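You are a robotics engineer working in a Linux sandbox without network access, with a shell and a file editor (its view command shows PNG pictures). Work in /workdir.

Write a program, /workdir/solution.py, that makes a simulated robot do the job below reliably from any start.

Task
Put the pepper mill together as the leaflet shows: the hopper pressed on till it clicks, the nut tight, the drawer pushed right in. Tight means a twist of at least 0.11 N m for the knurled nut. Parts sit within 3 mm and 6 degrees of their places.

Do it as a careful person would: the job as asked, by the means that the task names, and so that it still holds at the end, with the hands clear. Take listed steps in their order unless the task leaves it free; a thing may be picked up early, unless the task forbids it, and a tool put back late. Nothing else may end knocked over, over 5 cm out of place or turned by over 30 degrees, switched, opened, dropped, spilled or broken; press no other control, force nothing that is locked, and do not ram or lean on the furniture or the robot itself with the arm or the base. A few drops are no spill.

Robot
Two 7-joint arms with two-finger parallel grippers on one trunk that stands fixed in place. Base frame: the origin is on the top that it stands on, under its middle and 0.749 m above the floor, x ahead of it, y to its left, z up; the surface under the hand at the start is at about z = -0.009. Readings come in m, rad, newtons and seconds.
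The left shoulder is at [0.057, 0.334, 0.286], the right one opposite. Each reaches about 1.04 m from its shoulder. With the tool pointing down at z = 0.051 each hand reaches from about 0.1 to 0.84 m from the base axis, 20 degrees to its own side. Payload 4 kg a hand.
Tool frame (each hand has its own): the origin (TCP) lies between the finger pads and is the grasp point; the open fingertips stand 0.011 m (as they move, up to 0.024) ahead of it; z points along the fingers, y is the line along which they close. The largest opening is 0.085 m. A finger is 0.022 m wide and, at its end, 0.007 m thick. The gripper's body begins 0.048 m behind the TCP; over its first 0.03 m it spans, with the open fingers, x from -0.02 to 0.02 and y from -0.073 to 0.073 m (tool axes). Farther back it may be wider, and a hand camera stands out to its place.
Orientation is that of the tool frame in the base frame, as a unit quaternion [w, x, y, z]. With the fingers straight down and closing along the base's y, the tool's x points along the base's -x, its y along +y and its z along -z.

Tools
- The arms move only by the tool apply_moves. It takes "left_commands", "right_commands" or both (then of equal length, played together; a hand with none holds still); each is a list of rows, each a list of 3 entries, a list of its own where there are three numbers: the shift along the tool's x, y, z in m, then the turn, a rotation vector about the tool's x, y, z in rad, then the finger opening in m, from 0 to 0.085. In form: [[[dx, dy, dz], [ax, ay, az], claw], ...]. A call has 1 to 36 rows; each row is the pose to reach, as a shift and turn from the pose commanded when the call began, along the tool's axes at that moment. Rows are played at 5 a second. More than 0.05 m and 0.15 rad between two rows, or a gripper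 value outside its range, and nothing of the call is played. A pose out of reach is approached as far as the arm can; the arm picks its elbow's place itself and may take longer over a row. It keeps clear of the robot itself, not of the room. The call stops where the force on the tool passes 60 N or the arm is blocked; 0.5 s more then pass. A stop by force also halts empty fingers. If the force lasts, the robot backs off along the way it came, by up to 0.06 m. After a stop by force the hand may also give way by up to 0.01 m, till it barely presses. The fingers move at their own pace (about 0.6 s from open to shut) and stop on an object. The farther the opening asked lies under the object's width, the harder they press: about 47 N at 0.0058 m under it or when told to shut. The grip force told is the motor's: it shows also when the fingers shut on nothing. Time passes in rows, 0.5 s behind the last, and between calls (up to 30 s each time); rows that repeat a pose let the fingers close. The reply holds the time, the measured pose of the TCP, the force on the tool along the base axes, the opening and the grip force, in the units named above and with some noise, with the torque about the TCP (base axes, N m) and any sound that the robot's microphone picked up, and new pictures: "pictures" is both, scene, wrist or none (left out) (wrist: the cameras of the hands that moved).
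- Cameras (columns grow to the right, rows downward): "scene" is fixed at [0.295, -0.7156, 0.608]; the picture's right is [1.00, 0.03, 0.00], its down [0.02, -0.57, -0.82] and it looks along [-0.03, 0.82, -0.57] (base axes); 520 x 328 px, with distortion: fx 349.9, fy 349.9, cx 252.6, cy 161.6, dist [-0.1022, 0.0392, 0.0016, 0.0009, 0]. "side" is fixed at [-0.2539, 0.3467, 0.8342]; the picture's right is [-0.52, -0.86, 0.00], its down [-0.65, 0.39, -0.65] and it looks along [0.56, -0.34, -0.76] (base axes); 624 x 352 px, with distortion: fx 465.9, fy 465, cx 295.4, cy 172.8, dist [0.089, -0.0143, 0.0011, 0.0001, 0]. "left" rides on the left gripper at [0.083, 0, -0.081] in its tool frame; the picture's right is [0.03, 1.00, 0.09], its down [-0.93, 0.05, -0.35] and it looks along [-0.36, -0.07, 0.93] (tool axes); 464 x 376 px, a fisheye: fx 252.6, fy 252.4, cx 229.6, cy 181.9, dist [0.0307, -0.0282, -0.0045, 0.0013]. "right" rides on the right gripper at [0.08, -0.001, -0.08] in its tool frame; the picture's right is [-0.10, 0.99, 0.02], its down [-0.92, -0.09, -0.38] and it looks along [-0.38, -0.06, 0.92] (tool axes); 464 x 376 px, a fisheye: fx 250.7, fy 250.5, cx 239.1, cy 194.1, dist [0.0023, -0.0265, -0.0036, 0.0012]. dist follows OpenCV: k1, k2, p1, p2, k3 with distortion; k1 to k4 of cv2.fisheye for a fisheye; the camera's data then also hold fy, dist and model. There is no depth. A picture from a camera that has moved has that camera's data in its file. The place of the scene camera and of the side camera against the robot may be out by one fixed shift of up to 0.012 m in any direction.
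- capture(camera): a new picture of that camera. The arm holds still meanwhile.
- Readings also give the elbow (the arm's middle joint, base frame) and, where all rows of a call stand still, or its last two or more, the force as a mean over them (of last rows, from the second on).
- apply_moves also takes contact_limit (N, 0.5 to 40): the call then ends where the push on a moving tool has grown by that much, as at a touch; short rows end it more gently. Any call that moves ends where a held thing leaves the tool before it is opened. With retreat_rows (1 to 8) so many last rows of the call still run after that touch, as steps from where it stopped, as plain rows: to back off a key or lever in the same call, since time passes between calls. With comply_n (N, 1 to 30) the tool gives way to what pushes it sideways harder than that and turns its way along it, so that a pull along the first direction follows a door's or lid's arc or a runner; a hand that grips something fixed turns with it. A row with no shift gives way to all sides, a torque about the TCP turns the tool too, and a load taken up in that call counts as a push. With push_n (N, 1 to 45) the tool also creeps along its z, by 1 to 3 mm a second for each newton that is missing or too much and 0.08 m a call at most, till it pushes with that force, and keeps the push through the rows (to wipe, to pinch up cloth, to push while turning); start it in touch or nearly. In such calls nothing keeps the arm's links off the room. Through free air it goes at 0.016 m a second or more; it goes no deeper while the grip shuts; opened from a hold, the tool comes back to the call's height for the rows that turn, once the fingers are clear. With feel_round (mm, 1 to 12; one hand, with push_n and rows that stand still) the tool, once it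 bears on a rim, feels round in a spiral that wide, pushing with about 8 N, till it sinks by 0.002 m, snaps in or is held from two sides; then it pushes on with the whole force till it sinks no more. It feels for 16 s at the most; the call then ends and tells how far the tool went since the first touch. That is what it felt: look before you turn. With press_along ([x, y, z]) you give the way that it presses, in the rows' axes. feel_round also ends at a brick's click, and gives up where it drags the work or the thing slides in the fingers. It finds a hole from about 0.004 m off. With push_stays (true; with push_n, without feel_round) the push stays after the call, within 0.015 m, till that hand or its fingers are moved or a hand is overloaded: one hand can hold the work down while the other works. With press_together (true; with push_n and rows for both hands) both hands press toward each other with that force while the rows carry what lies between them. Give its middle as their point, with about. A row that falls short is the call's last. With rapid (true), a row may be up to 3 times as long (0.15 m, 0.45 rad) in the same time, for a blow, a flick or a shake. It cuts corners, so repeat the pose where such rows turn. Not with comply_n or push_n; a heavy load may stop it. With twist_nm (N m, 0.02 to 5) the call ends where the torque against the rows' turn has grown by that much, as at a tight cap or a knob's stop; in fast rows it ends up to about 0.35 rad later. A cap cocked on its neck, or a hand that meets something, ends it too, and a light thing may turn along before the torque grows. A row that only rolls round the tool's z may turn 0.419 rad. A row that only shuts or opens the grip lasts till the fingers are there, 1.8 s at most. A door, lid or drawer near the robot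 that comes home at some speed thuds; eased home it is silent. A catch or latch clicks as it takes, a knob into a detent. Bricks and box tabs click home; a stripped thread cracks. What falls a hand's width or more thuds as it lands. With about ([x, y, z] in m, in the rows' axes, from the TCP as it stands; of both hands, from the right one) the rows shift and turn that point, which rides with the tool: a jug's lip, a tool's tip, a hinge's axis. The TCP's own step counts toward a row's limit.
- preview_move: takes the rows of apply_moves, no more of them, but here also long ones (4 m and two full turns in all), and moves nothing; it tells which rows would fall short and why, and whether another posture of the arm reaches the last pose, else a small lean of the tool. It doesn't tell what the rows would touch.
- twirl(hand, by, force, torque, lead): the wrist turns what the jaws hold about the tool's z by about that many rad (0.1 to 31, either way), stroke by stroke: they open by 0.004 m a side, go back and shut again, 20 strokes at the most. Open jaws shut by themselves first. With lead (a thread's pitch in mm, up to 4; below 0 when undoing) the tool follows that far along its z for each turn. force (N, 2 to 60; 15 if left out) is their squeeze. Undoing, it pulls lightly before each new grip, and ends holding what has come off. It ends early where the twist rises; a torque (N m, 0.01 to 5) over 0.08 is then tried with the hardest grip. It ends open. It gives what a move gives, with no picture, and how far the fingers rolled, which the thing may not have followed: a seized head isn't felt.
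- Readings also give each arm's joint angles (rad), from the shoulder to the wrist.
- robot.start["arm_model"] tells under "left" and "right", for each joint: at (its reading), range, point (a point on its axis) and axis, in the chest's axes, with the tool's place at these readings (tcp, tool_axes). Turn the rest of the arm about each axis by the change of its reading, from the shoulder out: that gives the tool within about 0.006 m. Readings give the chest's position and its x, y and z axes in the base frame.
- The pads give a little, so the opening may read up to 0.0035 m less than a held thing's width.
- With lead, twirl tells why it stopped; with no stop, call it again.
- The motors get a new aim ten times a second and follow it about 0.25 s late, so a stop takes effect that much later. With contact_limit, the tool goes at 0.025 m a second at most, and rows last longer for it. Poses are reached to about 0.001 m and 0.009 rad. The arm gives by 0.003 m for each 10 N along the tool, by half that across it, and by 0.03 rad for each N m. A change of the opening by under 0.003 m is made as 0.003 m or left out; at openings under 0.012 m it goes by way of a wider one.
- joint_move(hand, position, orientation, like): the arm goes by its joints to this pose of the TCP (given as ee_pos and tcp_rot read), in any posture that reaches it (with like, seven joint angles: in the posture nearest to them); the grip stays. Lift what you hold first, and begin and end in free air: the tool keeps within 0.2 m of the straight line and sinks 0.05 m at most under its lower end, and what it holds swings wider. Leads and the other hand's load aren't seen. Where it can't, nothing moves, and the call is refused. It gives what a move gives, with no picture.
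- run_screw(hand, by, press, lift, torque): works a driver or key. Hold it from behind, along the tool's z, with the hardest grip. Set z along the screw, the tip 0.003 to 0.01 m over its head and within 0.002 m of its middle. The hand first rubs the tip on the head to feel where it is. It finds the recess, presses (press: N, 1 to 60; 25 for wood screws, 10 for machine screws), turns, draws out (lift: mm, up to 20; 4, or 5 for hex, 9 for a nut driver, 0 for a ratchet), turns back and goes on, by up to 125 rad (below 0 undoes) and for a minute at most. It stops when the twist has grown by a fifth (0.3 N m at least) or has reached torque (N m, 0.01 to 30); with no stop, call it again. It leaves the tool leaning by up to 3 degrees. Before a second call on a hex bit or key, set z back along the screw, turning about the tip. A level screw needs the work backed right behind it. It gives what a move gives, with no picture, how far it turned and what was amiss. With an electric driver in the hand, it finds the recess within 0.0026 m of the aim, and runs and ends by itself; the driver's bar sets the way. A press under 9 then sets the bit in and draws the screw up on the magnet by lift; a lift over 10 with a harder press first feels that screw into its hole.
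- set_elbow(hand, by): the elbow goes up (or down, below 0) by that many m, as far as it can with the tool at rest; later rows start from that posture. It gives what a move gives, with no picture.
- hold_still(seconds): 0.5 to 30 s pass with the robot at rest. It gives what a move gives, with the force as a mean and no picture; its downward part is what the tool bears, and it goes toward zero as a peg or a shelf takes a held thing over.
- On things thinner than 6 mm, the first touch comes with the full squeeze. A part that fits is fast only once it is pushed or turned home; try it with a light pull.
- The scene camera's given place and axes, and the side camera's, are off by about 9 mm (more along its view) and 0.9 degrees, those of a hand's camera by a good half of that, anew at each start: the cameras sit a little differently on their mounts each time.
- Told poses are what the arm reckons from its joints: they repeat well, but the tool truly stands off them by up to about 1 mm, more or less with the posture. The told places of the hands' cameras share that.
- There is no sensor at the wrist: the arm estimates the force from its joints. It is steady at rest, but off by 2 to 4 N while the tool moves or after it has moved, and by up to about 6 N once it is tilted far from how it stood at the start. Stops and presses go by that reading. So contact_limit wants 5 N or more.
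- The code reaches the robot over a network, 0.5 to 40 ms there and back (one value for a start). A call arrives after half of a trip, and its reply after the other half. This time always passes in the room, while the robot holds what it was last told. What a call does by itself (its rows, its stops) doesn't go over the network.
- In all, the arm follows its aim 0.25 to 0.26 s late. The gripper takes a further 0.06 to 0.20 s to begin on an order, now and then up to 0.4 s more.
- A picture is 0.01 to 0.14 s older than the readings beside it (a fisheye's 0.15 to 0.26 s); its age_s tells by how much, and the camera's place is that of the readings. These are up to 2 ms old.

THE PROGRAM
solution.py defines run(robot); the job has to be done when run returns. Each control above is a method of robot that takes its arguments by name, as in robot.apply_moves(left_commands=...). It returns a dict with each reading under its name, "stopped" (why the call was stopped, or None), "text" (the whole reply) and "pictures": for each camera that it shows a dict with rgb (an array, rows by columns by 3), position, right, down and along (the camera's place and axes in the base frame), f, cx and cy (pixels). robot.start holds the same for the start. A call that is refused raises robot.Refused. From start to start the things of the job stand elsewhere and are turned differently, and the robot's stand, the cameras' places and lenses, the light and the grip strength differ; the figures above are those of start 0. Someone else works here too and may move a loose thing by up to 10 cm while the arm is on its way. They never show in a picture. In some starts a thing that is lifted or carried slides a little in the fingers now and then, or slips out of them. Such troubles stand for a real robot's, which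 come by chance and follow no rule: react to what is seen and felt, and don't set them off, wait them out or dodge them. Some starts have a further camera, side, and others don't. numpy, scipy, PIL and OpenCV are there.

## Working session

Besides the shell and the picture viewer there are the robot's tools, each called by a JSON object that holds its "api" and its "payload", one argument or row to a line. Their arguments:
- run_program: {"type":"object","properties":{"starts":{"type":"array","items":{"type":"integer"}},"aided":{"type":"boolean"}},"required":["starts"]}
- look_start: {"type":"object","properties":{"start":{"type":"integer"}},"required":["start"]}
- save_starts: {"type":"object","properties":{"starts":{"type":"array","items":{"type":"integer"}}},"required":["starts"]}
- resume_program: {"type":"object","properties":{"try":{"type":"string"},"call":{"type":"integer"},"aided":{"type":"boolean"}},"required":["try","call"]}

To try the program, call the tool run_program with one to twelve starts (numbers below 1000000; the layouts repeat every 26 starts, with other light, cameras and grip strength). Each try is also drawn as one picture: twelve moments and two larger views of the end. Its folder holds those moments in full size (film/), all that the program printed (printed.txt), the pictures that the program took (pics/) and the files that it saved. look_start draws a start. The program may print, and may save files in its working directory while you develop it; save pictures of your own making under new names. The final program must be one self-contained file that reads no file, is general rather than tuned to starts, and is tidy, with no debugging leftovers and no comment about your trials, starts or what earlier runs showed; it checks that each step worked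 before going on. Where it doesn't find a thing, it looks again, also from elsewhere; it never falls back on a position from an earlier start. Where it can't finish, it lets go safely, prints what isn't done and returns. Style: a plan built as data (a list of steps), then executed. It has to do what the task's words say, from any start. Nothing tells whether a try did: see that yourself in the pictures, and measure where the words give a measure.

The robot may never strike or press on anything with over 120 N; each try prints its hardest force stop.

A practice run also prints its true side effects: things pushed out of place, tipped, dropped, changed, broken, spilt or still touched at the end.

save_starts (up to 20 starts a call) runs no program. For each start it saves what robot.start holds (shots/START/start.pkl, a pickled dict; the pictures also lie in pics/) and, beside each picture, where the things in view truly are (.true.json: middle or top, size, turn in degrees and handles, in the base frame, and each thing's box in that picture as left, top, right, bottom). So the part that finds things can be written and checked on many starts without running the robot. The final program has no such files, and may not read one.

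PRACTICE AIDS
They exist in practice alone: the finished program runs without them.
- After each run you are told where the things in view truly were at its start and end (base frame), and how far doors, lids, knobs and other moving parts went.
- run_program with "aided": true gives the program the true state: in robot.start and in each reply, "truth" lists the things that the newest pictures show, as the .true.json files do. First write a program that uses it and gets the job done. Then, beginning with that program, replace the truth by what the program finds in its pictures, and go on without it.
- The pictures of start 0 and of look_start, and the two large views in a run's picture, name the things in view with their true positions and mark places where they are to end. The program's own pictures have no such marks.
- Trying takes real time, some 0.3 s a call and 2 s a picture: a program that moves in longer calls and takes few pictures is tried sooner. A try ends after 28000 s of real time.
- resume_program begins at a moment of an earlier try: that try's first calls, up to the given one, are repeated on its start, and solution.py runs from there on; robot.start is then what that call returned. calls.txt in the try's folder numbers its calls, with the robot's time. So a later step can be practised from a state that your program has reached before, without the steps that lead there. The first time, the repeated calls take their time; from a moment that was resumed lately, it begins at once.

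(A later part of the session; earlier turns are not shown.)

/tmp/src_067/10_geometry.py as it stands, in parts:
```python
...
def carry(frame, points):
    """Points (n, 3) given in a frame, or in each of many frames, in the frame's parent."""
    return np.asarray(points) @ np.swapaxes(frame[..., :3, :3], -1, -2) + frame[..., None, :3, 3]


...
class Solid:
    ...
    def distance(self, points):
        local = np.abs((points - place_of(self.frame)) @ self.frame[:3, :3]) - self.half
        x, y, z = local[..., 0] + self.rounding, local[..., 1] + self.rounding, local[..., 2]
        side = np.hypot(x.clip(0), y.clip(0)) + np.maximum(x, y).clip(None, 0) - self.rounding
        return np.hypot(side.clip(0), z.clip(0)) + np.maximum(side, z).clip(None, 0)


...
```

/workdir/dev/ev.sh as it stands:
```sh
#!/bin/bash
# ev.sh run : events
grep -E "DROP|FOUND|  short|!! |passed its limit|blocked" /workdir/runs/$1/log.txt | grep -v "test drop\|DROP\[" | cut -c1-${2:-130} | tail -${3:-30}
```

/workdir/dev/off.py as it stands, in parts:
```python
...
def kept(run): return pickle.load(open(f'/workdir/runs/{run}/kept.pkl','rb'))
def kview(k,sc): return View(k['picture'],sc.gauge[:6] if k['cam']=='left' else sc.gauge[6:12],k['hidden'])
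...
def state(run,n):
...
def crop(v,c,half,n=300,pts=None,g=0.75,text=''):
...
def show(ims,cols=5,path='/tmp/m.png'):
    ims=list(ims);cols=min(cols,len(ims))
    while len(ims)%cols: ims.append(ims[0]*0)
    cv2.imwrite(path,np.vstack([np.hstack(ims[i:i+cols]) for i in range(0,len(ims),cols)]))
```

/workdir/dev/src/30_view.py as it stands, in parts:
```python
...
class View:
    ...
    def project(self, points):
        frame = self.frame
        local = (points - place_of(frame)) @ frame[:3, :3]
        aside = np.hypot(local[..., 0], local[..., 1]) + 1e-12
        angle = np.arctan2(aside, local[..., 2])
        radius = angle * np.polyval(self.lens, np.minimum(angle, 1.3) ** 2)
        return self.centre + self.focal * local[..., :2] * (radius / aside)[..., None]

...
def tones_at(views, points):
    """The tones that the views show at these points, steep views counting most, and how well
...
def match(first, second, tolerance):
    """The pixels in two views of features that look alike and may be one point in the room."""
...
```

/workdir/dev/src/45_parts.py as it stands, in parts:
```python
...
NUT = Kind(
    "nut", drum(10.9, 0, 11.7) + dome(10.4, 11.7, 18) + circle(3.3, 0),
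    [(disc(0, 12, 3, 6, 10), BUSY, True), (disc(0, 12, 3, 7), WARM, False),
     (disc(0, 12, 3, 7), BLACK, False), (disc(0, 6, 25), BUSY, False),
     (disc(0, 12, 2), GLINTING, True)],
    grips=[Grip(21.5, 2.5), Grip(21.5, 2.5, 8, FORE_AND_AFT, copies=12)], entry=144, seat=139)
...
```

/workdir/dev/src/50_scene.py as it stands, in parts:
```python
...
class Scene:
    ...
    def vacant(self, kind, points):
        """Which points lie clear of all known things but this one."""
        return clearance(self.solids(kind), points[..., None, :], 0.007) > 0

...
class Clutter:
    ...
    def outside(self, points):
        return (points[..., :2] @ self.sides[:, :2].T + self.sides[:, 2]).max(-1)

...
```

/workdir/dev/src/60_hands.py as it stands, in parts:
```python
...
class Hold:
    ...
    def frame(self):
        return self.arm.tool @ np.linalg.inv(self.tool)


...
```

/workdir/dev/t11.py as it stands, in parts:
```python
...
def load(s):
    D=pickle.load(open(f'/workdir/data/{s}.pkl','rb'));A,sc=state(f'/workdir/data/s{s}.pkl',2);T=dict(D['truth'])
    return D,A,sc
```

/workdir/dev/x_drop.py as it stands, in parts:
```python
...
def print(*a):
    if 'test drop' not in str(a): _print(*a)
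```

View /tmp/m.png

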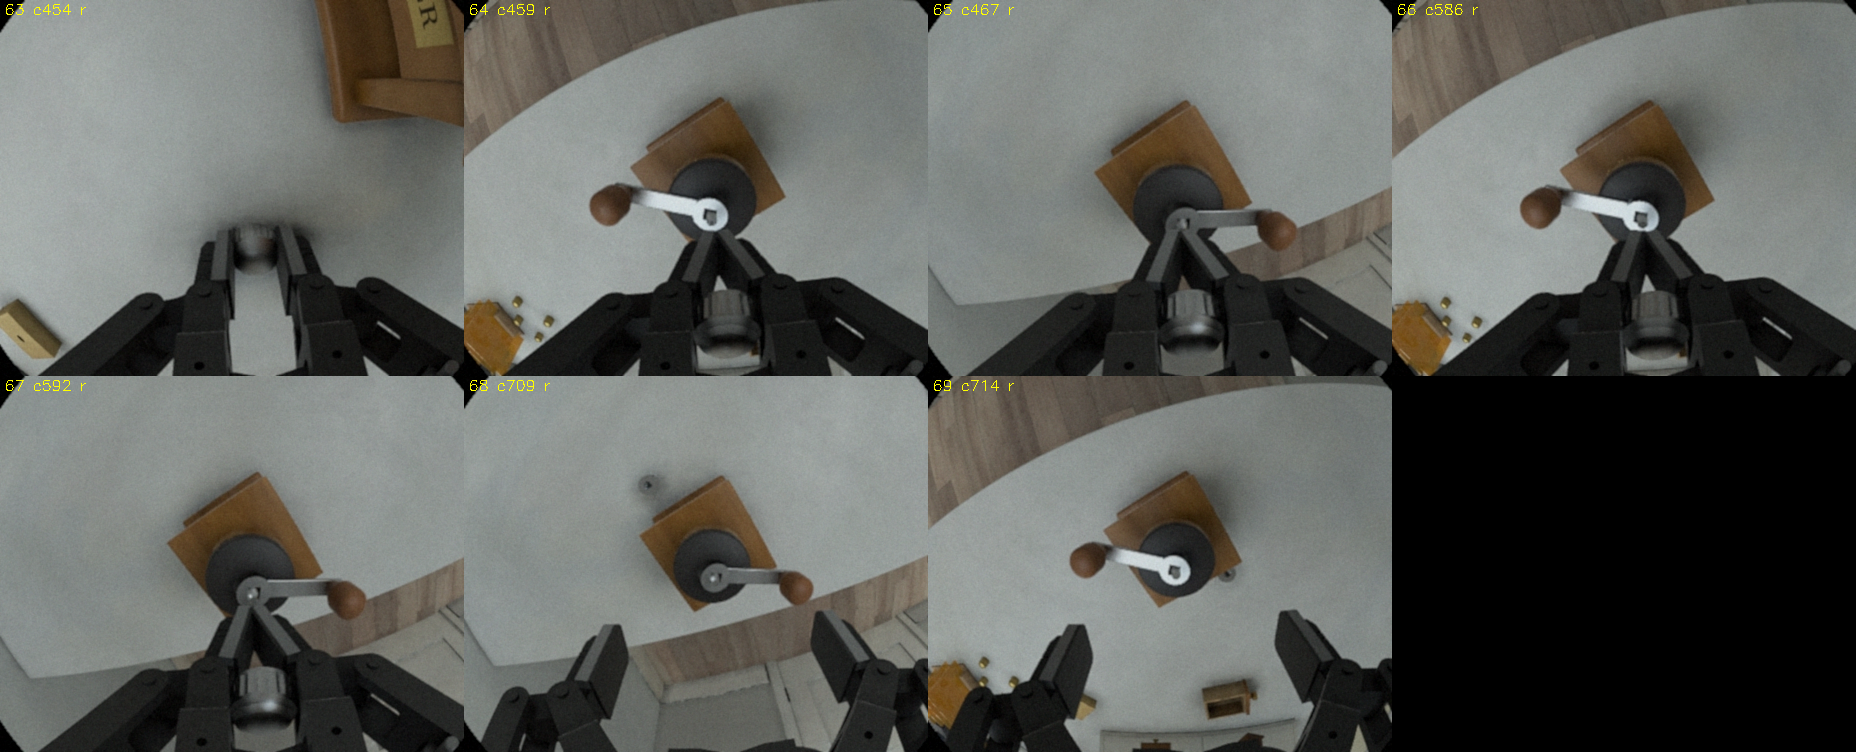

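```bash
cd /workdir && cat dev/src/20_arm.py; grep -n "^45[3-9]\|^46[0-9]" runs/070_start116/calls.txt | cut -c1-260 | head -12; cat dev/debug.py | head -70
```

```text
# ---------------------------------------------------------------------------- the arms

UPPER_ARM, FOREARM, WRIST_TO_TCP = 0.4208, 0.3143, 0.3095
WIDE_OPEN = 0.085
CAMERA = (0.082, 0, -0.08)
OPEN_AIR = (0.5, 0, 0.55)
PARKED = np.array([0.0, 0.0, 0.0, 0.9, 0.0, 1.2, 0.0])
TRUNK = [rod((0, 0, -0.02), (0, 0, 0.06), 0.053),
         Solid(pose((-0.026, 0, 0.09)), (0.095, 0.032, 0.032), 0.005),
         rod((-0.01, 0, 0.1), (-0.23, 0, 1.0), 0.02)]


def fingertips(opening):
    """How far the fingertips stand ahead of the TCP: the fingers swing on links."""
    link = 0.0571
    return 0.0238 - link * (1 - np.sqrt(1 - (opening / 2 / link - 0.106) ** 2))


def hand_balls(opening):
    """Balls (x, y, z, radius) in the tool frame that cover the hand, its camera and the wrist."""
    tip, half = fingertips(opening), opening / 2
    side = [(x, half + 0.005, tip - back, 0.007) for x in (-0.005, 0.005)
            for back in (0.006, 0.018, 0.03)]
    side += [(0, half + 0.012, tip - 0.046, 0.016), (0, 0.033 + half * 0.55, tip - 0.068, 0.02),
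             (0, 0.044 + half * 0.25, -0.078, 0.021), (0, 0.012, -0.087, 0.036),
             (0.056, 0.024, -0.165, 0.028)]
    middle = [(0, 0, -0.115, 0.042), (0, 0, -0.145, 0.043), (0, 0, -0.18, 0.046),
              (0, 0, -0.22, 0.048), (0, 0, -0.26, 0.052), (0, 0, -0.31, 0.06),
              (0.087, 0, -0.092, 0.022), (0.055, 0, -0.1, 0.014), (-0.044, 0, -0.105, 0.027)]
    return np.array(side + [(x, -y, z, r) for x, y, z, r in side] + middle)


def hand_axes(heading, lean=0.0, toward=0.0):
    """Fingers down and the camera on the heading's side; then the fingers lean toward a bearing."""
    tip = -np.asarray(lean)[..., None] * level(np.asarray(toward) + np.pi / 2)
    return rotation(tip) @ about(2, heading) @ np.diag([1.0, -1.0, -1.0])


class Arm:
    """One arm: its readings, its elbow-up kinematics and its moves.

    Postures are seven angles counted about +z and +y of the upright arm; `signs` turns them into
    the robot's own joint angles.
    """

    def __init__(self, rig, name):
        self.rig, self.name = rig, name
        self.side = 1 if name == "left" else -1
        self.signs = np.array([-self.side, 1, self.side, 1, self.side, 1, self.side])
        foot = rig.model[name]["point"][0]
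        self.shoulder = np.array([foot[0], foot[1], 0.0]) + rig.readings["chest position"]
        self.claw = min(self.width, WIDE_OPEN)
        self.load = np.zeros((0, 4))

    def reading(self, what):
        return np.array(self.rig.readings[f"{self.name}_{what}"])

    @property
    def tool(self):
        axes = Rotation.from_quat(np.roll(self.reading("tcp_rot"), -1)).as_matrix()
        return pose(self.reading("ee_pos"), axes)

    @property
    def width(self):
        return float(self.reading("width"))

    @property
    def posture(self):
        return self.reading("joint angles") * self.signs

    def solve(self, tools):
        """Postures for tool poses, and how far each stays from its joints' ends (below 0: out)."""
        wrist = place_of(tools) - WRIST_TO_TCP * tools[..., :3, 2] - self.shoulder
        fold = (length(wrist) ** 2 - UPPER_ARM ** 2 - FOREARM ** 2) / (2 * UPPER_ARM * FOREARM)
        elbow = np.arccos(np.clip(fold, np.cos(2.5), np.cos(0.3)))
        swing = bearing(wrist)
        lift = (np.arctan2(length(wrist[..., :2]), wrist[..., 2])
                - np.arctan2(FOREARM * np.sin(elbow), UPPER_ARM + FOREARM * np.cos(elbow)))
        rest = about(1, -lift - elbow) @ about(2, -swing) @ tools[..., :3, :3] @ about(2, np.pi)
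        twist = wrap(2 * bearing(rest[..., 2])) / 2
        rest = about(2, -twist) @ rest
        bend = np.arctan2(rest[..., 0, 2], rest[..., 2, 2])
        roll = np.arctan2(rest[..., 1, 0], rest[..., 1, 1])
        margin = np.min([(fold - np.cos(2.5)) * 2, (np.cos(0.3) - fold) * 2, 2.0 - np.abs(bend),
                         2.95 - np.abs(roll), 2.9 - np.abs(swing)], 0)
        return np.stack([swing, lift, 0 * lift, elbow, twist, bend, roll], -1), margin

    def links(self, postures):
        """The elbow, the wrist and the tool's pose in these postures."""
        axes, joints = np.eye(3), [self.shoulder]
        for pair, reach in enumerate((UPPER_ARM, FOREARM, WRIST_TO_TCP)):
            axes = axes @ about(2, postures[..., 2 * pair]) @ about(1, postures[..., 2 * pair + 1])
            joints.append(joints[-1] + reach * axes[..., 2])
        return joints[1], joints[2], pose(joints[3], axes @ about(2, postures[..., 6] + np.pi))

    def column(self):
        """The arm's upright part, with the berth that the robot keeps round it."""
        foot = self.shoulder * (1, 1, 0)
        return [rod(foot - 0.02 * UP, self.shoulder + 0.05 * UP, 0.057),
                Solid(pose(foot), (0.052, 0.052, 0.01)),
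                rod(self.shoulder - 0.06 * UP, self.shoulder + 0.06 * UP, 0.068)]

    def solids(self, tool=None, radius=0.06):
        """The arm above its column, as it stands or with the tool in another pose."""
        elbow = self.reading("elbow") if tool is None else self.links(self.solve(tool)[0])[0]
        palm, wrist = carry(self.tool if tool is None else tool, [-0.05 * UP, -WRIST_TO_TCP * UP])
        return [rod(self.shoulder, elbow, radius), rod(elbow, wrist, radius), rod(wrist, palm, 0.06)]

    def balls(self, tools, opening):
        """Centres and radii of balls that cover the hand, its load and the arm in each pose."""
        balls = np.vstack([hand_balls(opening), self.load])
        elbow, wrist, _ = self.links(self.solve(tools)[0])
        upper_arm = np.linspace(elbow, self.shoulder, 5, axis=-2)[..., 1:3, :]
        forearm = np.linspace(elbow, wrist, 5, endpoint=False, axis=-2)
        return (np.concatenate([carry(tools, balls[:, :3]), upper_arm, forearm], -2),
                np.r_[balls[:, 3], [0.055] * 7])

    def room(self, tools, solids, opening=None):
        return clearance(solids, *self.balls(tools, self.width if opening is None else opening))

    def rows(self, shifts, turns, **options):
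        rows = [[list(map(float, s)), list(map(float, t)), float(self.claw)]
                for s, t in zip(shifts, turns)]
        return self.rig.call("apply_moves", **{self.name + "_commands": rows}, **options)

    def follow(self, tools, **options):
        """Plays a run of poses; tells whether something stopped it."""
        for first in range(0, len(tools), 22):
            if self.rows(*step_between(self.tool, tools[first:first + 22]), **options)["stopped"]:
                return True
            if not self.is_at(tools[first:first + 22][-1], 0.008, 0.018):
                return first + 22 < len(tools)
        return False

    def is_at(self, tool, within, within_turn):
        shift, turn = step_between(self.tool, tool)
        return length(shift) < within and length(turn) < within_turn

    def line(self, tool, stride=0.04, **options):
        """Goes straight to a pose. Empty fingers that spring back stop a call too; it is then repeated."""
        stopped = self.follow(straight(self.tool, tool, stride), **options)
        if "left the tool" in str(self.rig.reply["stopped"]) and not len(self.load):
            return self.follow(straight(self.tool, tool, stride), **options)
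        return stopped

    def nudge(self, shift, stride=0.04, **options):
        return self.line(shifted(self.tool, shift), stride, **options)

    def creep(self, tool, stride=0.002, limit=7):
        """Goes slowly toward a pose; tells whether it touched something on the way."""
        return self.line(tool, stride, contact_limit=limit)

    def home_in(self, tool, back=UP):
        """Comes up to a pose in shorter and shorter steps, each of which takes out the last one's error."""
        for gap in (0.008, 0.004, 0.002, 0.0):
            if self.creep(shifted(tool, gap * back), 0.005, 9):
                raise Setback(f"the {self.name} hand touched something too early")

    def rest(self, count=1, **options):
        return self.rows(np.zeros((count, 3)), np.zeros((count, 3)), **options)

    def fingers(self, opening):
        self.claw = float(np.clip(opening, 0, WIDE_OPEN))
        self.rest()

    def swing_path(self, start, end):
        """Tool poses along the even sweep of the joints between two postures."""
        for count in range(1, 200):
            tools = self.links(np.linspace(start, end, count + 1))[2]
            shift, turn = step_between(tools[:-1], tools[1:])
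            if length(shift).max() < 0.04 and length(turn).max() < 0.13:
                break
        return tools[1:]

    def climb(self, tool, height, solids):
        """Where the way up from a pose ends, and the room that it lacks; it slants to pass the robot's body."""
        feet = np.array([arm.shoulder for arm in self.rig.arms] + [np.zeros(3)])
        away = unit(min((place_of(tool) - feet) * (1, 1, 0), key=length))
        wanted, options = min(self.room(tool, solids), 0.01) - 0.002, []
        for slant in (0.0, 0.35, 0.9):
            top = shifted(tool, max(0, height - tool[2, 3]) * (UP + slant * away))
            posture, margin = self.solve(top)
            top = self.links(posture)[2] if margin < 0 else top
            lack = max(0, wanted - self.room(straight(tool, top, 0.03), solids).min())
            options.append((top, lack + 0.002 * slant * (lack > 0)))
            if not lack:
                break
        return min(options, key=SECOND)

    def route(self, goal, solids):
        """The first two legs of the lowest roomy way to a pose: up and across, to go down from there."""
        start, best = self.tool, (np.inf, None)
        for height, folded in itertools.chain(((h, False) for h in np.arange(0, 0.5, 0.04)),
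                                              ((h, True) for h in (0.2, 0.3, 0.42))):
            ends, lacks = map(np.array, zip(*(self.climb(tool, height, solids) for tool in (start, goal))))
            stops = list(self.solve(ends)[0])
            if folded:
                stops[1:1] = [np.array([q[0], 0, 0, 1.5, 0, 1.6, q[6]]) for q in stops]
            across = np.concatenate([self.swing_path(a, b) for a, b in zip(stops, stops[1:])])
            across[-1] = ends[1]
            lack = max(0, 0.025 - self.room(across, solids).min()) + lacks.sum()
            if lack < best[0] - 0.002:
                best = lack, (straight(start, ends[0], 0.03), across)
            if not lack:
                break
        if best[0] > 0.02: note("  cramped", self.name, round(best[0], 3), start[:3, 3], goal[:3, 3])  # DEBUG
        return best[1]

    def sag(self, posture):
        return length(self.links(posture)[0] - self.reading("elbow"))

    def straighten(self, tool, solids):
        """In free air: brings the arm to its elbow-up posture for this pose if it has strayed."""
        posture = self.solve(tool)[0]
        stray = np.abs(posture - self.posture)
        upright = self.sag(posture) < 0.08 and stray[2] < 0.5 and stray[4:].max() < 1.2
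        if upright and self.is_at(tool, 0.015, 0.05):
            return
        if self.sag(posture) > 0.13 or stray.max() > 1: note("  stray", self.name, round(self.sag(posture), 3), stray, self.reading("elbow"))  # DEBUG
        raised = shifted(tool, np.outer(np.arange(0, 0.1, 0.02), UP))
        roomy = (self.room(raised, solids) > 0.04) & (self.solve(raised)[1] > 0)
        if roomy.argmax():
            tool = raised[roomy.argmax()]
            self.line(tool)
        quaternion = np.roll(Rotation.from_matrix(tool[:3, :3]).as_quat(), 1)
        for place in (place_of(tool), place_of(tool) + 0.08 * UP, (place_of(tool) + OPEN_AIR) / 2):
            with contextlib.suppress(Refusal):
                self.rig.call("joint_move", hand=self.name, position=place.tolist(),
                              orientation=quaternion.tolist(), like=(posture * self.signs).tolist())
                return
            with contextlib.suppress(Refusal):
                self.rig.call("set_elbow", hand=self.name, by=0.1)
            note("  refused", self.name, round(self.sag(posture), 3), posture - self.posture)  # DEBUG
        if not self.is_at(tool, 0.03, 0.1):
            raise Setback(f"the {self.name} arm found no way")

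    def travel(self, goal, solids):
        """Goes to a pose through free air."""
        rise, across = self.route(goal, solids)
        if not self.is_at(rise[-1], 0.002, 0.02) and self.follow(rise):
            raise Setback(f"the {self.name} hand was stopped on its way up")
        swing = np.ptp(self.solve(across)[0][:, 0])
        for stretch in np.array_split(across, min(len(across), int(max(len(across) / 10, swing / 0.7)) + 1)):
            self.follow(np.concatenate([straight(self.tool, stretch[0]), stretch[1:]]))
            if self.rig.reply["stopped"]:
                raise Setback(f"the {self.name} hand was stopped: {self.rig.reply['stopped']}")
            self.straighten(stretch[-1], solids)
        if self.line(goal, 0.03) or not self.is_at(goal, 0.006, 0.04):
            note("  short", *step_between(self.tool, goal), self.reading("contact_force"), self.solve(goal))  # DEBUG
            raise Setback(f"the {self.name} hand did not get to its place")

    def park(self, solids):
        if np.abs(self.solve(self.tool)[0] - PARKED)[:4].max() > 0.2 or self.sag(PARKED) > 0.15:
            posture = PARKED.copy()
            posture[6] = np.clip(self.solve(self.tool)[0][6], -2, 2)
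            self.travel(self.links(posture)[2], solids)


class Rig:
    """The robot, its newest readings and its two arms."""

    def __init__(self, robot):
        self.robot, self.reply, self.model = robot, robot.start, robot.start["arm_model"]
        self.readings = dict(robot.start)
        self.arms = [Arm(self, "left"), Arm(self, "right")]
        self.heard = ""

    def call(self, control, **arguments):
        try:
            self.reply = getattr(self.robot, control)(**arguments)
        except self.robot.Refused as refusal:
            CALLS[0] += 1  # DEBUG
            raise Refusal(f"{control} was refused: {refusal}") from refusal
        self.readings.update(self.reply)
        self.heard += str(self.reply.get("heard", ""))
        logged(self, control)  # DEBUG
        for arm in self.arms:
            if len(arm.load) and arm.width < arm.claw + 0.002:
                arm.load = arm.load[:0]
                raise Setback(f"the part slipped out of the {arm.name} hand")
        return self.reply

    def other(self, arm):
        return self.arms[arm is self.arms[0]]

    def fixed_solids(self):
        return TRUNK + self.arms[0].column() + self.arms[1].column()

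453:453 685.6 s apply_moves
454:454 685.6 s capture
455:455 686.8 s apply_moves
456:456 689.1 s apply_moves
457:457 690.4 s apply_moves
458:458 691.3 s apply_moves
459:459 691.3 s capture
460:460 692.2 s apply_moves
461:461 694.6 s apply_moves
462:462 696.7 s apply_moves
463:463 697.4 s apply_moves
464:464 699.6 s joint_move


import pickle,traceback,time
np.set_printoptions(precision=2,suppress=True,linewidth=170,legacy='1.25')
LOG=[];CALLS=[0];KEPT=[];TRUTH={};BREAK={}
TN={CASE:'pepper mill case',DRAWER:'pepper drawer',BLOCK:'spindle block',HOPPER:'brass hopper',LID:'hopper lid',CRANK:'crank',RING:'burr ring',NUT:'knurled nut',SPINDLE:'grinder spindle',STAND:'spindle block'}
KEY={f:(k.name if f is k else f'{k.name}#{i}') for k in TN if k is not STAND for i,f in enumerate([k]+k.forms)};KN={v:k for k,v in KEY.items()}
KN['spindle in its block']=KN['spindle#1']=STAND
def note(*a): LOG.append(f"[{CALLS[0]}] "+' '.join(str(x) for x in a))
def keep(H,arm,picture,hidden):
    h=H.held
    KEPT.append(dict(call=CALLS[0],cam=arm.name,picture=dict(picture),hidden=hidden,tool=arm.tool,width=arm.width,gauge=H.scene.gauge.copy(),truth=dict(TRUTH),
        places={KEY[k]:f.copy() for k,f in H.scene.places.items()},mounted={k.name:f.copy() for k,f in H.scene.mounted.items()},held=h and (h.kind.name,h.tool.copy())))
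    if h and TN[h.kind] in TRUTH:
        t=TRUTH[TN[h.kind]];P=h.kind.shape.points;c=carry(h.frame,[(P.min(0)+P.max(0))/2*H.scene.size])[0]
        note('  in hand',len(KEPT)-1,h.kind.name,(t['centre']-c)@arm.tool[:3,:3]*1000,'tilt',t['tilt'])
def check(H,k):
    if k not in TN:
        t=TRUTH.get(TN[k.part]);P=k.part.shape.points
        return t and note('  err',KEY[k],(carry(H.scene.pose_of(k),[middle_of(P)*H.scene.size])[0]-t['centre'])*1000,'tilt',t['tilt'],round(np.degrees(tilt_of(k.within))))
    if TN[k] not in TRUTH: return
    t=TRUTH[TN[k]];y=np.radians(t['yaw']);c=np.array(t['centre']);f=H.scene.places[k]
    if k is CRANK: c=c-(t['size'][0]-t['size'][1])/2*level(y)
    if k in(DRAWER,CASE): y-=np.pi/2
    if k is DRAWER: c=c-0.0095*level(y)
    c[2]=t['foot_top_z'][0];note('  err',k.name,(f[:3,3]-c)*1000,round(np.degrees(wrap(yaw_of(f)-y)),1) if k.sides else '')
def logged(rig,control):
    CALLS[0]+=1;r=rig.reply
    for t in r.get('truth',[]): TRUTH[t['name']]=t
    odd=[k for k in r if 'reach' in k or 'short' in k]
    if odd or r.get('heard') or (r['stopped'] and 'as much as was asked' not in r['stopped']): note('  >',control,r['stopped'],odd,r.get('heard',''),*([a.tool[:3,3] for a in rig.arms if len(a.load)]),r['time'])
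_run=run
STATES={}
_carry=carry_out
def carry_out(A,step):
    n=(PLAN+[FINISH]).index(step);sc=A.scene
    if not A.held:
        STATES[n]=dict(call=CALLS[0],gauge=sc.gauge.copy(),known=sc.known.copy(),boards=[(b.frame,b.half) for b in sc.boards],
            places={KEY[k]:f.copy() for k,f in sc.places.items()},lost={KEY[k]:f for k,f in sc.lost.items()},heard=A.rig.heard,mounted={k.name:f.copy() for k,f in sc.mounted.items()},worker=A.worker and A.worker.name,
            claws=[a.claw for a in A.rig.arms],readings={k:v for k,v in A.rig.readings.items() if k!='pictures'},
            extra={k:copy.deepcopy(v) for k,v in vars(A).items() if k not in('rig','scene','worker','held','barred','unsteady')})
        if sc.clutter: STATES['clutter']=dict(sides=sc.clutter.sides,gaps=np.float16(sc.clutter.gaps))
    return _carry(A,step)
def run(robot):
    t=time.process_time()
    try: _run(robot)
    except Exception:
        LOG.append(traceback.format_exc());print("CRASH",[l[:150] for l in traceback.format_exc().split("\n") if l.startswith("  File")][-2:])
    finally:
        note('cpu',time.process_time()-t);open('log.txt','w').write('\n'.join(LOG)+'\n');pickle.dump(KEPT,open('kept.pkl','wb'));pickle.dump(STATES,open('states.pkl','wb'))
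```

```bash
cd /workdir && python3 - <<'E'
import glob,re,collections,numpy as np
D=collections.defaultdict(list)
for f in sorted(glob.glob('runs/0[5-7]*/log.txt')):
    if int(f[5:8])<53: continue
    for l in open(f):
        m=re.match(r'\[(\d+)\] load (.*) (\S+) (\S+) (\S+) (\S+)$',l)
        if m: D[m[2]].append((float(m[5]),f[5:18],int(m[1]),m[3]))
for k,v in D.items():
    v.sort();print(k,len(v),np.percentile([x[0] for x in v],[5,50]).round(2),v[:9])
E
```

```text
spindle 156 [0.24 0.33] [(0.21, '070_start116/', 146, '-3.0'), (0.22, '069_start106/', 598, '3.0'), (0.23, '069_start106/', 256, '5.9'), (0.23, '069_start106/', 409, '4.4'), (0.23, '069_start106/', 627, '4.5'), (0.24, '067_start93/l', 251, '-1.0'), (0.24, '069_start106/', 227, '-1.9'), (0.24, '069_start106/', 351, '4.6'), (0.24, '069_start106/', 380, '0.8')]
burr ring 108 [0.37 0.47] [(0.3, '053_start64/l', 232, '0.6'), (0.35, '069_start105/', 283, '0.3'), (0.35, '069_start106/', 1166, '-0.2'), (0.36, '067_start97/l', 233, '0.3'), (0.37, '058_start86/l', 249, '0.2'), (0.37, '067_start99/l', 264, '-0.1'), (0.37, '069_start100/', 183, '0.5'), (0.38, '070_start111/', 266, '0.0'), (0.39, '053_start70/l', 300, '-0.2')]
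hopper 146 [0.39 0.5 ] [(0.33, '070_start114/', 277, '-5.5'), (0.35, '053_start68/l', 235, '-0.1'), (0.35, '069_start102/', 224, '0.3'), (0.35, '069_start108/', 244, '0.1'), (0.35, '070_start114/', 284, '0.5'), (0.37, '053_start65/l', 285, '-1.1'), (0.38, '069_start102/', 232, '0.5'), (0.39, '069_start109/', 298, '0.0'), (0.4, '070_start119/', 599, '-0.3')]
lid 54 [0.31 0.43] [(0.28, '067_start99/l', 396, '-6.7'), (0.3, '058_start88/l', 364, '-0.4'), (0.3, '067_start90/l', 334, '0.9'), (0.32, '058_start81/l', 349, '-0.4'), (0.33, '053_start68/l', 301, '0.5'), (0.33, '053_start70/l', 457, '0.2'), (0.33, '057_start72/l', 363, '0.4'), (0.33, '058_start87/l', 308, '1.4'), (0.33, '058_start89/l', 314, '0.5')]
crank 110 [0.38 0.48] [(0.35, '058_start83/l', 410, '-1.5'), (0.37, '057_start72/l', 408, '-0.2'), (0.37, '058_start81/l', 398, '-1.0'), (0.37, '069_start103/', 494, '-2.7'), (0.37, '070_start114/', 394, '-1.3'), (0.38, '057_start72/l', 402, '0.1'), (0.38, '069_start104/', 695, '-2.3'), (0.38, '069_start105/', 482, '-1.6'), (0.39, '067_start94/l', 352, '-1.2')]
nut 148 [0.38 0.6 ] [(0.06, '070_start116/', 586, '-7.1'), (0.08, '070_start116/', 467, '0.3'), (0.09, '070_start116/', 459, '0.6'), (0.11, '070_start116/', 592, '0.7'), (0.22, '067_start98/l', 544, '0.2'), (0.3, '053_start67/l', 446, '0.1'), (0.35, '067_start99/l', 631, '-1.0'), (0.38, '057_start72/l', 468, '0.3'), (0.39, '057_start77/l', 577, '0.2')]
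drawer 112 [0.4  0.58] [(0.29, '067_start98/l', 1500, '-1.5'), (0.3, '067_start98/l', 1138, '-0.6'), (0.31, '067_start98/l', 1142, '-1.4'), (0.36, '070_start116/', 1657, '2.5'), (0.38, '067_start98/l', 1504, '0.1'), (0.39, '070_start116/', 1661, '2.8'), (0.4, '069_start102/', 748, '1.6'), (0.42, '067_start96/l', 892, '0.2'), (0.44, '069_start102/', 752, '1.7')]
```

```bash
cd /workdir && cat > /tmp/a.py <<'E'
exec(open('/workdir/dev/off.py').read())
A,sc=state('070_start118',11)
p=np.array([0.364,0.506,sc.table+0.004])
for b in sc.boards:
    print(b.frame.round(3),b.half,carry(np.linalg.inv(b.frame),[p]),b.distance(p[None]))
print(sc.vacant(NUT,p[None]),sc.clutter.distance(p[None]),sc.clutter.outside(p))
K=kept('070_start118')
ims=[]
for i,k in enumerate(K):
    if k['call']<state.__globals__['pickle'].load(open('runs/070_start118/states.pkl','rb'))[11]['call']+60: continue
    v=kview(k,sc)
    w=tones_at([v],p)[1]
    if w>0.3 and len(ims)<10: ims.append(crop(v,p,0.09,pts=[([v.project(p)],(0,0,255))],text=f"{i} c{k['call']} {w:.2f}"))
show(ims)
E
python3 /tmp/a.py; cat dev/src/10_geometry.py | sed -n '/^class Solid/,$p'
```

```text
[[ 0.18  0.49 -0.85  0.52]
 [-0.98  0.09 -0.15  0.3 ]
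 [ 0.    0.87  0.5   0.12]
 [ 0.    0.    0.    1.  ]] (0.237789709647022, 0.1843487578364075, 0.054) [[-0.23 -0.16  0.05]] [-0.]
[[ 0.42  0.45 -0.79  0.55]
 [-0.91  0.21 -0.37 -0.38]
 [ 0.    0.87  0.5   0.12]
 [ 0.    0.    0.    1.  ]] (0.2625312453260148, 0.18460238933366308, 0.054) [[-0.89  0.   -0.24]] [0.65]
[False] [0.14] 0.0593128817027625
class Solid:
    """A box about a frame's origin whose upright edges are rounded, if need be to a cylinder."""
    frame: np.ndarray
    half: tuple
    rounding: float = 0.0

    def moved(self, frame, scale=1.0):
        return Solid(frame @ pose(place_of(self.frame) * scale, self.frame[:3, :3]),
                     np.multiply(self.half, scale), self.rounding * scale)

    @property
    def corners(self):
        return carry(self.frame, np.array(list(itertools.product((-1, 1), repeat=3))) * self.half)

    def distance(self, points):
        local = np.abs((points - place_of(self.frame)) @ self.frame[:3, :3]) - self.half
        x, y, z = local[..., 0] + self.rounding, local[..., 1] + self.rounding, local[..., 2]
        side = np.hypot(x.clip(0), y.clip(0)) + np.maximum(x, y).clip(None, 0) - self.rounding
        return np.hypot(side.clip(0), z.clip(0)) + np.maximum(side, z).clip(None, 0)


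def rod(start, end, radius):
    start, end = np.asarray(start, float), np.asarray(end, float)
    axes = Rotation.align_vectors([end - start], [UP])[0].as_matrix()
    return Solid(pose((start + end) / 2, axes), (radius, radius, length(end - start) / 2), radius)


def clearance(solids, centres, radii):
    """The least gap between balls (..., n, 3) and any of the solids, up to 0.05 m."""
    points = centres.reshape(-1, 3)
    gaps, squares = np.ones(len(points)), (points * points).sum(1)
    for solid in solids:
        middle, reach = place_of(solid.frame), length(solid.half) + np.max(radii) + 0.05
        near = np.nonzero(squares - points @ (2 * middle) < reach ** 2 - middle @ middle)[0]
        if len(near):
            gaps[near] = np.minimum(gaps[near], solid.distance(points[near]))
    return (gaps.reshape(centres.shape[:-1]) - radii).min(-1).clip(None, 0.05)
```

View /tmp/m.png

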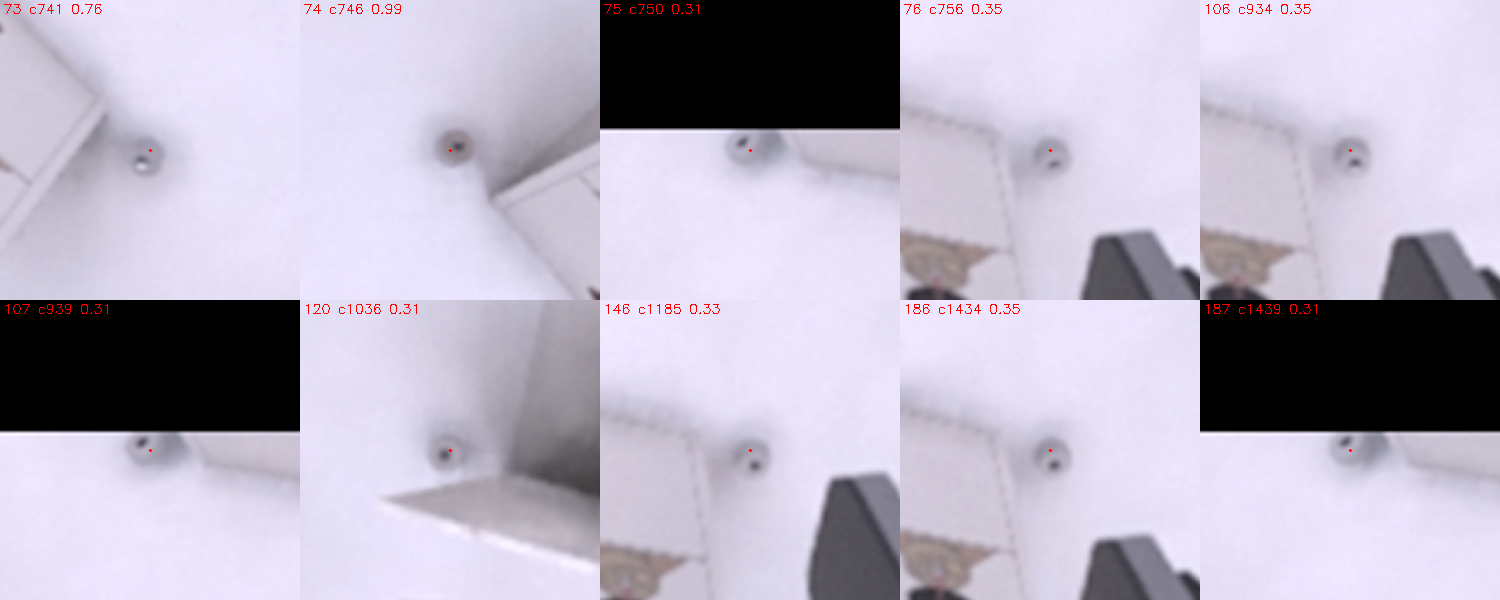

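```bash
cd /workdir && cat dev/src/45_parts.py; dev/ev.sh 070_start112 140 40
```

```text
# ---------------------------------------------------------------------------- the parts

def disc(x, z, *radii):
    return np.vstack([radius * level(around(6 + 2 * radius)) + (x, 0, z) for radius in radii]) * MM


def border(xs, width, z, *insets):
    return np.vstack([box((xs[0] + d, xs[1] - d), width - 2 * d, (z, z)).points for d in insets])


@dataclass
class Grip:
    """A way to hold a part, in mm: the width held, and where the fingertips are on the part."""
    width: float
    z: float
    x: float = 0.0
    headings: tuple = tuple(around(24))
    copies: int = 1  # how often the grip repeats round the part
    spare: float = 16.0  # how much wider the fingers open
    slack: float = 3.0  # how far the width that is met with may differ
    y: float = 0.0
    slant: float = 0.0  # how far the faces that are held are turned about y from upright

    def holds(self, size, lean):
        """The tool's poses in the part's frame; the hand leans about its closing line."""
        headings = np.array(self.headings)
        tips = (np.array([self.x, self.y, self.z]) * MM * size + 0.011 * abs(np.sin(lean)) * UP
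                + np.clip(0.03 * lean, -0.008, 0.008) * level(headings))
        holds = pose(tips, about(1, self.slant) @ hand_axes(headings, lean, headings))
        holds = holds @ pose(-fingertips(self.width * MM * size) * UP)
        return np.concatenate([spun(pose(), turn) @ holds for turn in around(self.copies)])


@dataclass(eq=False)
class Kind:
    """A part at its usual size, in mm: z is 0 at its foot, and x points to its front or its knob."""
    name: str
    shape: Shape
    patches: list  # (level points, a tone, whether it shows there)
    sides: int = 0  # how often its patches repeat in a turn; 0 if they are round
    guesses: int = 1  # how many turns of it only its edges tell apart
    grips: tuple = ()  # the first is the one to mount it with
    entry: float = 0.0  # its foot's height in the mill where it first has to fit,
    seat: float = 0.0  # where it is home,
    leeway: float = 2.8  # and how far above that it cannot have got stuck
    play: float = 0.8  # how far off the axis it still goes in

    def __post_init__(self):
        self.part, self.within, self.forms = self, pose(), [self]

    def add_form(self, form, within):
        """Notes another way in which the part may be found, and the part's pose within that form."""
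        form.part, form.within = self, within
        self.forms.append(form)

    def may_lie(self, tilt, waist, *grips, spin=0, slope=0, marks=Shape(), **changes):
        """Adds the form that the part takes when it has fallen over by `tilt` degrees.

        That form's x points to the part's top, and its origin lies under the part's point `waist`.
        """
        axes = Rotation.from_euler("zyx", (spin, tilt, slope), degrees=True).as_matrix()
        points = self.shape.points @ axes.T
        within = pose(-np.r_[axes[:2] @ (waist[0], 0, waist[1]) * MM, points[:, 2].min()], axes)
        points = points + place_of(within)
        centre, rays = middle_of(points), level(around(48))
        sides = spatial.ConvexHull((points - centre)[:, :2]).equations
        rim = rays / (rays[:, :2] @ sides[:, :2].T / -sides[:, 2]).max(1)[:, None]
        tone = self.patches[0][1]
        patches = [(centre + np.vstack([0.4 * rim, 0.8 * rim]), tone, True),
                   (centre + rim + 0.013 * rays, tone, False)]
        patches += [(centre + 0.4 * rim, other, shows) for _, other, shows in self.patches if other != tone]
        self.add_form(Kind(self.name, (self.shape + marks).moved(within), grips=grips,
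                           **{"patches": patches, **changes}), within)
        return self.forms[-1]


FORE_AND_AFT, SIDEWAYS = (0, np.pi), (np.pi / 2, -np.pi / 2)
MILL = Kind(
    "mill",
    box((-46.2, 46.2), 92.4, (0, 10.3)) + box((-39, 39), 78, (10.3, 72.7))
    + box((-45, 45), 90, (72.7, 80)),
    [(border((-45, 45), 90, 80, 3, 8), WARM, True),
     (border((-45, 45), 90, 80, -6, -25), WARM, False)],
    sides=4)
CASE = Kind(
    "case", MILL.shape + circle(20.3, 79.7) + circle(17.5, 79.7),
    MILL.patches + [(disc(0, 80, 25), WARM, True), (disc(0, 80, 32), WARM, True),
                    (disc(0, 80, 18), WARM, False)],
    sides=4, grips=[Grip(32, 72, 29, SIDEWAYS, copies=4)])
BLOCK = Kind(
    "spindle block", box((-29.5, 29.5), 59, (0, 19.7)),
    [(border((-29, 29), 58, 20, 3, 8), WARM, True), (border((-29, 29), 58, 20, -6), WARM, False),
     ((35 * level(around(4) + np.pi / 4) + 20 * UP) * MM, WARM, True)],
    sides=4)
STAND = Kind(
    "spindle in its block", BLOCK.shape + turned((4.9, 42), (4.9, 77))
    + Shape([rod(0.077 * UP, 0.1 * UP, 0.0035)]), BLOCK.patches, sides=4, grips=[Grip(10, 60.8, spare=28)])
SPINDLE = Kind(
    "spindle",
    drum(3.6, 0, 14) + turned((11.5, 15), (11.5, 18), (5.5, 37)) + drum(4.9, 37, 75)
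    + box((-3.5, 3.5), 7, (75, 84)) + drum(3, 84, 95),
    [(disc(0, 20, 8), GREY, True), (disc(0, 60, 2), BUSY, True), (disc(0, 20, 22), GREY, False)],
    grips=[Grip(10, 56, spare=22)], entry=72, seat=49, leeway=7)
RING = Kind(
    "burr ring", drum(16.1, 0, 19.7) + circle(13.4, 19.7) + circle(13.4, 0),
    [(disc(0, 12, 4, 9, 13), GREY, True), (disc(0, 12, 26), GREY, False)],
    grips=[Grip(32.5, 11.5), Grip(32.5, 4, 8, FORE_AND_AFT, copies=12)], entry=80, seat=70, leeway=4, play=1.2)
HOPPER = Kind(
    "hopper", drum(28.4, 20, 33.2) + circle(25.4, 33.2) + circle(9.4, 33.2) + drum(21.7, 0, 10.5)
    + turned((21.7, 10.5), (28.4, 20)),
    [(disc(0, 28, 8, 20, 25), WARM, True), (disc(0, 28, 35), WARM, False)],
    grips=[Grip(56.5, 11)], entry=117, seat=80, leeway=6, play=1.8)
LID = Kind(
    "lid", drum(28.5, 0, 6) + circle(6.8, 11) + circle(5.8, 0),
    [(disc(0, 6, 12, 19, 25), BLACK, True), (disc(0, 6, 34), BLACK, False)],
    grips=[Grip(57, 0)], entry=134, seat=113, leeway=6, play=1.8)
CRANK = Kind(
    "crank", drum(10.3, 0, 8.3) + box((-3.8, 3.8), 7.6, (8.3, 8.3)) + box((10, 49), 10.6, (0, 3.7))
    + (turned((8.7, 8), (11.2, 23.5)) + dome(11.2, 23.5, 33.5)).at(56.6),
    [(disc(56.6, 20, 3, 7), WARM, True), (disc(56.6, 20, 18), WARM, False),
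     (disc(0, 6, 4, 10), BUSY, True), (border((14, 40), 10, 6, 0), BUSY, True),
     (border((-20, 80), 40, 6, 0), BUSY, False)],
    sides=1, grips=[Grip(20.5, 0.5, 0, FORE_AND_AFT), Grip(22, 13, 56.6)],
    entry=144, seat=124, leeway=3.3)
NUT = Kind(
    "nut", drum(10.9, 0, 11.7) + dome(10.4, 11.7, 18) + circle(3.3, 0),
    [(disc(0, 12, 3, 6, 10), BUSY, True), (disc(0, 12, 3, 7), WARM, False),
     (disc(0, 12, 3, 7), BLACK, False), (disc(0, 6, 25), BUSY, False),
     (disc(0, 12, 2), GLINTING, True)],
    grips=[Grip(21.5, 2.5), Grip(21.5, 2.5, 8, FORE_AND_AFT, copies=12)], entry=144, seat=139)
DRAWER_FRONT = box((33.7, 39), 62.2, (0, 35.7)) + drum(7.4, 48.3, 54.3).at(0, 18.3, about(1, np.pi / 2))
DRAWER = Kind(
    "drawer", box((-35, 33.7), 56.8, (0, 31)) + box((-31, 29.7), 48.8, (31, 31)) + DRAWER_FRONT,
    [(border((-35, 39), 57, 28, 3, 10, 18, 25), WARM, True), (disc(50, 20, 3), WARM, True),
     (border((-35, 41), 57, 28, -6), WARM, False)],
    sides=1, guesses=2, grips=[Grip(62.5, 12, 34, FORE_AND_AFT), Grip(57, 12, 0, FORE_AND_AFT),
                               Grip(4, 18, -33, SIDEWAYS)], seat=10)
ON_THE_TABLE = (LID, CASE, DRAWER, STAND, HOPPER, CRANK, RING, NUT)

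CASE.may_lie(90, (0, 40), Grip(78, 58, -10, FORE_AND_AFT), sides=4, guesses=4,
             patches=[(border((-40, 40), 84, 88, 3, 8, 30), WARM, True),
                      (border((-40, 40), 92, 92, -6, -25), WARM, False)])
SPINDLE.add_form(STAND, pose(4.8 * MM * UP))
SPINDLE.may_lie(97, (0, 58), Grip(10, 1, 0, FORE_AND_AFT), Grip(23, 5, -40, FORE_AND_AFT, spare=12),
                Grip(10, 1, 20, FORE_AND_AFT, spare=10), sides=1,
                patches=[(disc(-35, 11, 3, 6), GREY, True), (border((-55, 35), 8, 7, 0), BUSY, True),
                         (border((-72, 52), 46, 7, 0), BUSY, False), (border((-72, 52), 46, 7, 0), GREY, False)])
RING.may_lie(90, (0, 10), Grip(32.5, 3, 8, FORE_AND_AFT, copies=2), Grip(20, 8, 0, SIDEWAYS), guesses=7)
HOPPER.may_lie(71, (0, 26), Grip(56.5, 14, 0, FORE_AND_AFT), Grip(33.5, 20, -7, SIDEWAYS, slant=-0.33),
               guesses=12)
HOPPER.may_lie(180, (0, 26), Grip(56.5, 1.5, 0, FORE_AND_AFT), Grip(43.5, 22), marks=circle(19.5, 0))
LID.may_lie(90, (0, 3), Grip(57, 18, 0, FORE_AND_AFT), Grip(7, 40, 0, SIDEWAYS), sides=2, guesses=2)
LID.may_lie(171.5, (0, 3), Grip(57, 1, 0, FORE_AND_AFT), Grip(57, 1), guesses=6)
NUT_ON_ITS_SIDE = NUT.may_lie(88, (0, 7), Grip(21.5, 1, 10, FORE_AND_AFT), Grip(18, 3, 2, SIDEWAYS))
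NUT_UPSIDE_DOWN = NUT.may_lie(180, (0, 6), Grip(21.5, 1, 6, FORE_AND_AFT, copies=2), Grip(21.5, 4), patches=[
    (disc(0, 18, 1), GREY, True), (disc(0, 18, 4), BUSY, True), (disc(0, 18, 8), BLACK, False),
    (disc(0, 18, 8), WARM, False), (disc(0, 6, 25), BUSY, False)])
DRAWER.may_lie(90, (36, 18), Grip(62.5, 58, 0, FORE_AND_AFT), Grip(35.7, 58, 0, SIDEWAYS),
               spin=180, sides=2, guesses=2)
DRAWER.may_lie(176, (0, 16), Grip(57, 6, 0, FORE_AND_AFT), spin=180, sides=2, guesses=2)
for way in (1, -1):
    DRAWER.may_lie(90, (2, 16), Grip(74, 41, 3, FORE_AND_AFT, spare=10), Grip(31, 36, 0, SIDEWAYS),
                   spin=90 * way, sides=2, guesses=2)
for ways, roll, pitch, edges, z in (((1, -1), 75, -4, (-22, -20), 8), ((1, -1), 148, 17, (-16, -6), 16),
                                    ((1,), 180, 22, (-5, 5), 17)):
    for way in ways:
        lever = np.array([(x, -y * way, z) for x in edges for y in range(20, 63, 4)])
        CRANK.may_lie(roll, (56.6, 23.5), Grip(22, 1, 0, FORE_AND_AFT),
                      Grip(12, 1, np.mean(edges) + 2, SIDEWAYS, spare=26, slack=10, y=-56 * way),
                      spin=90 * way, slope=pitch * way, sides=1,
                      patches=[(disc(0, 11, 3, 7), WARM, True), (disc(0, 11, 22), WARM, False),
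                               (lever * MM, BUSY, True), ((lever + (20, 0, 0)) * MM, BUSY, False)])
[131] !! the part slipped out of the right hand
[240] !! the spindle in its block is not where it was seen
[318] !! the spindle in its block is not between the fingers as it should be
[378] !! the spindle in its block is not between the fingers as it should be
[468] !! the spindle in its block has been moved
[481] !! the spindle in its block has been moved
[500] !! the spindle in its block is not between the fingers as it should be
[590] !! the spindle in its block is not between the fingers as it should be
[680] !! the spindle in its block is not between the fingers as it should be
[749] !! the spindle in its block is not between the fingers as it should be
[843] !! the spindle in its block is not between the fingers as it should be
[917] !! the spindle in its block has been moved
[936] !! the spindle in its block is not between the fingers as it should be
```

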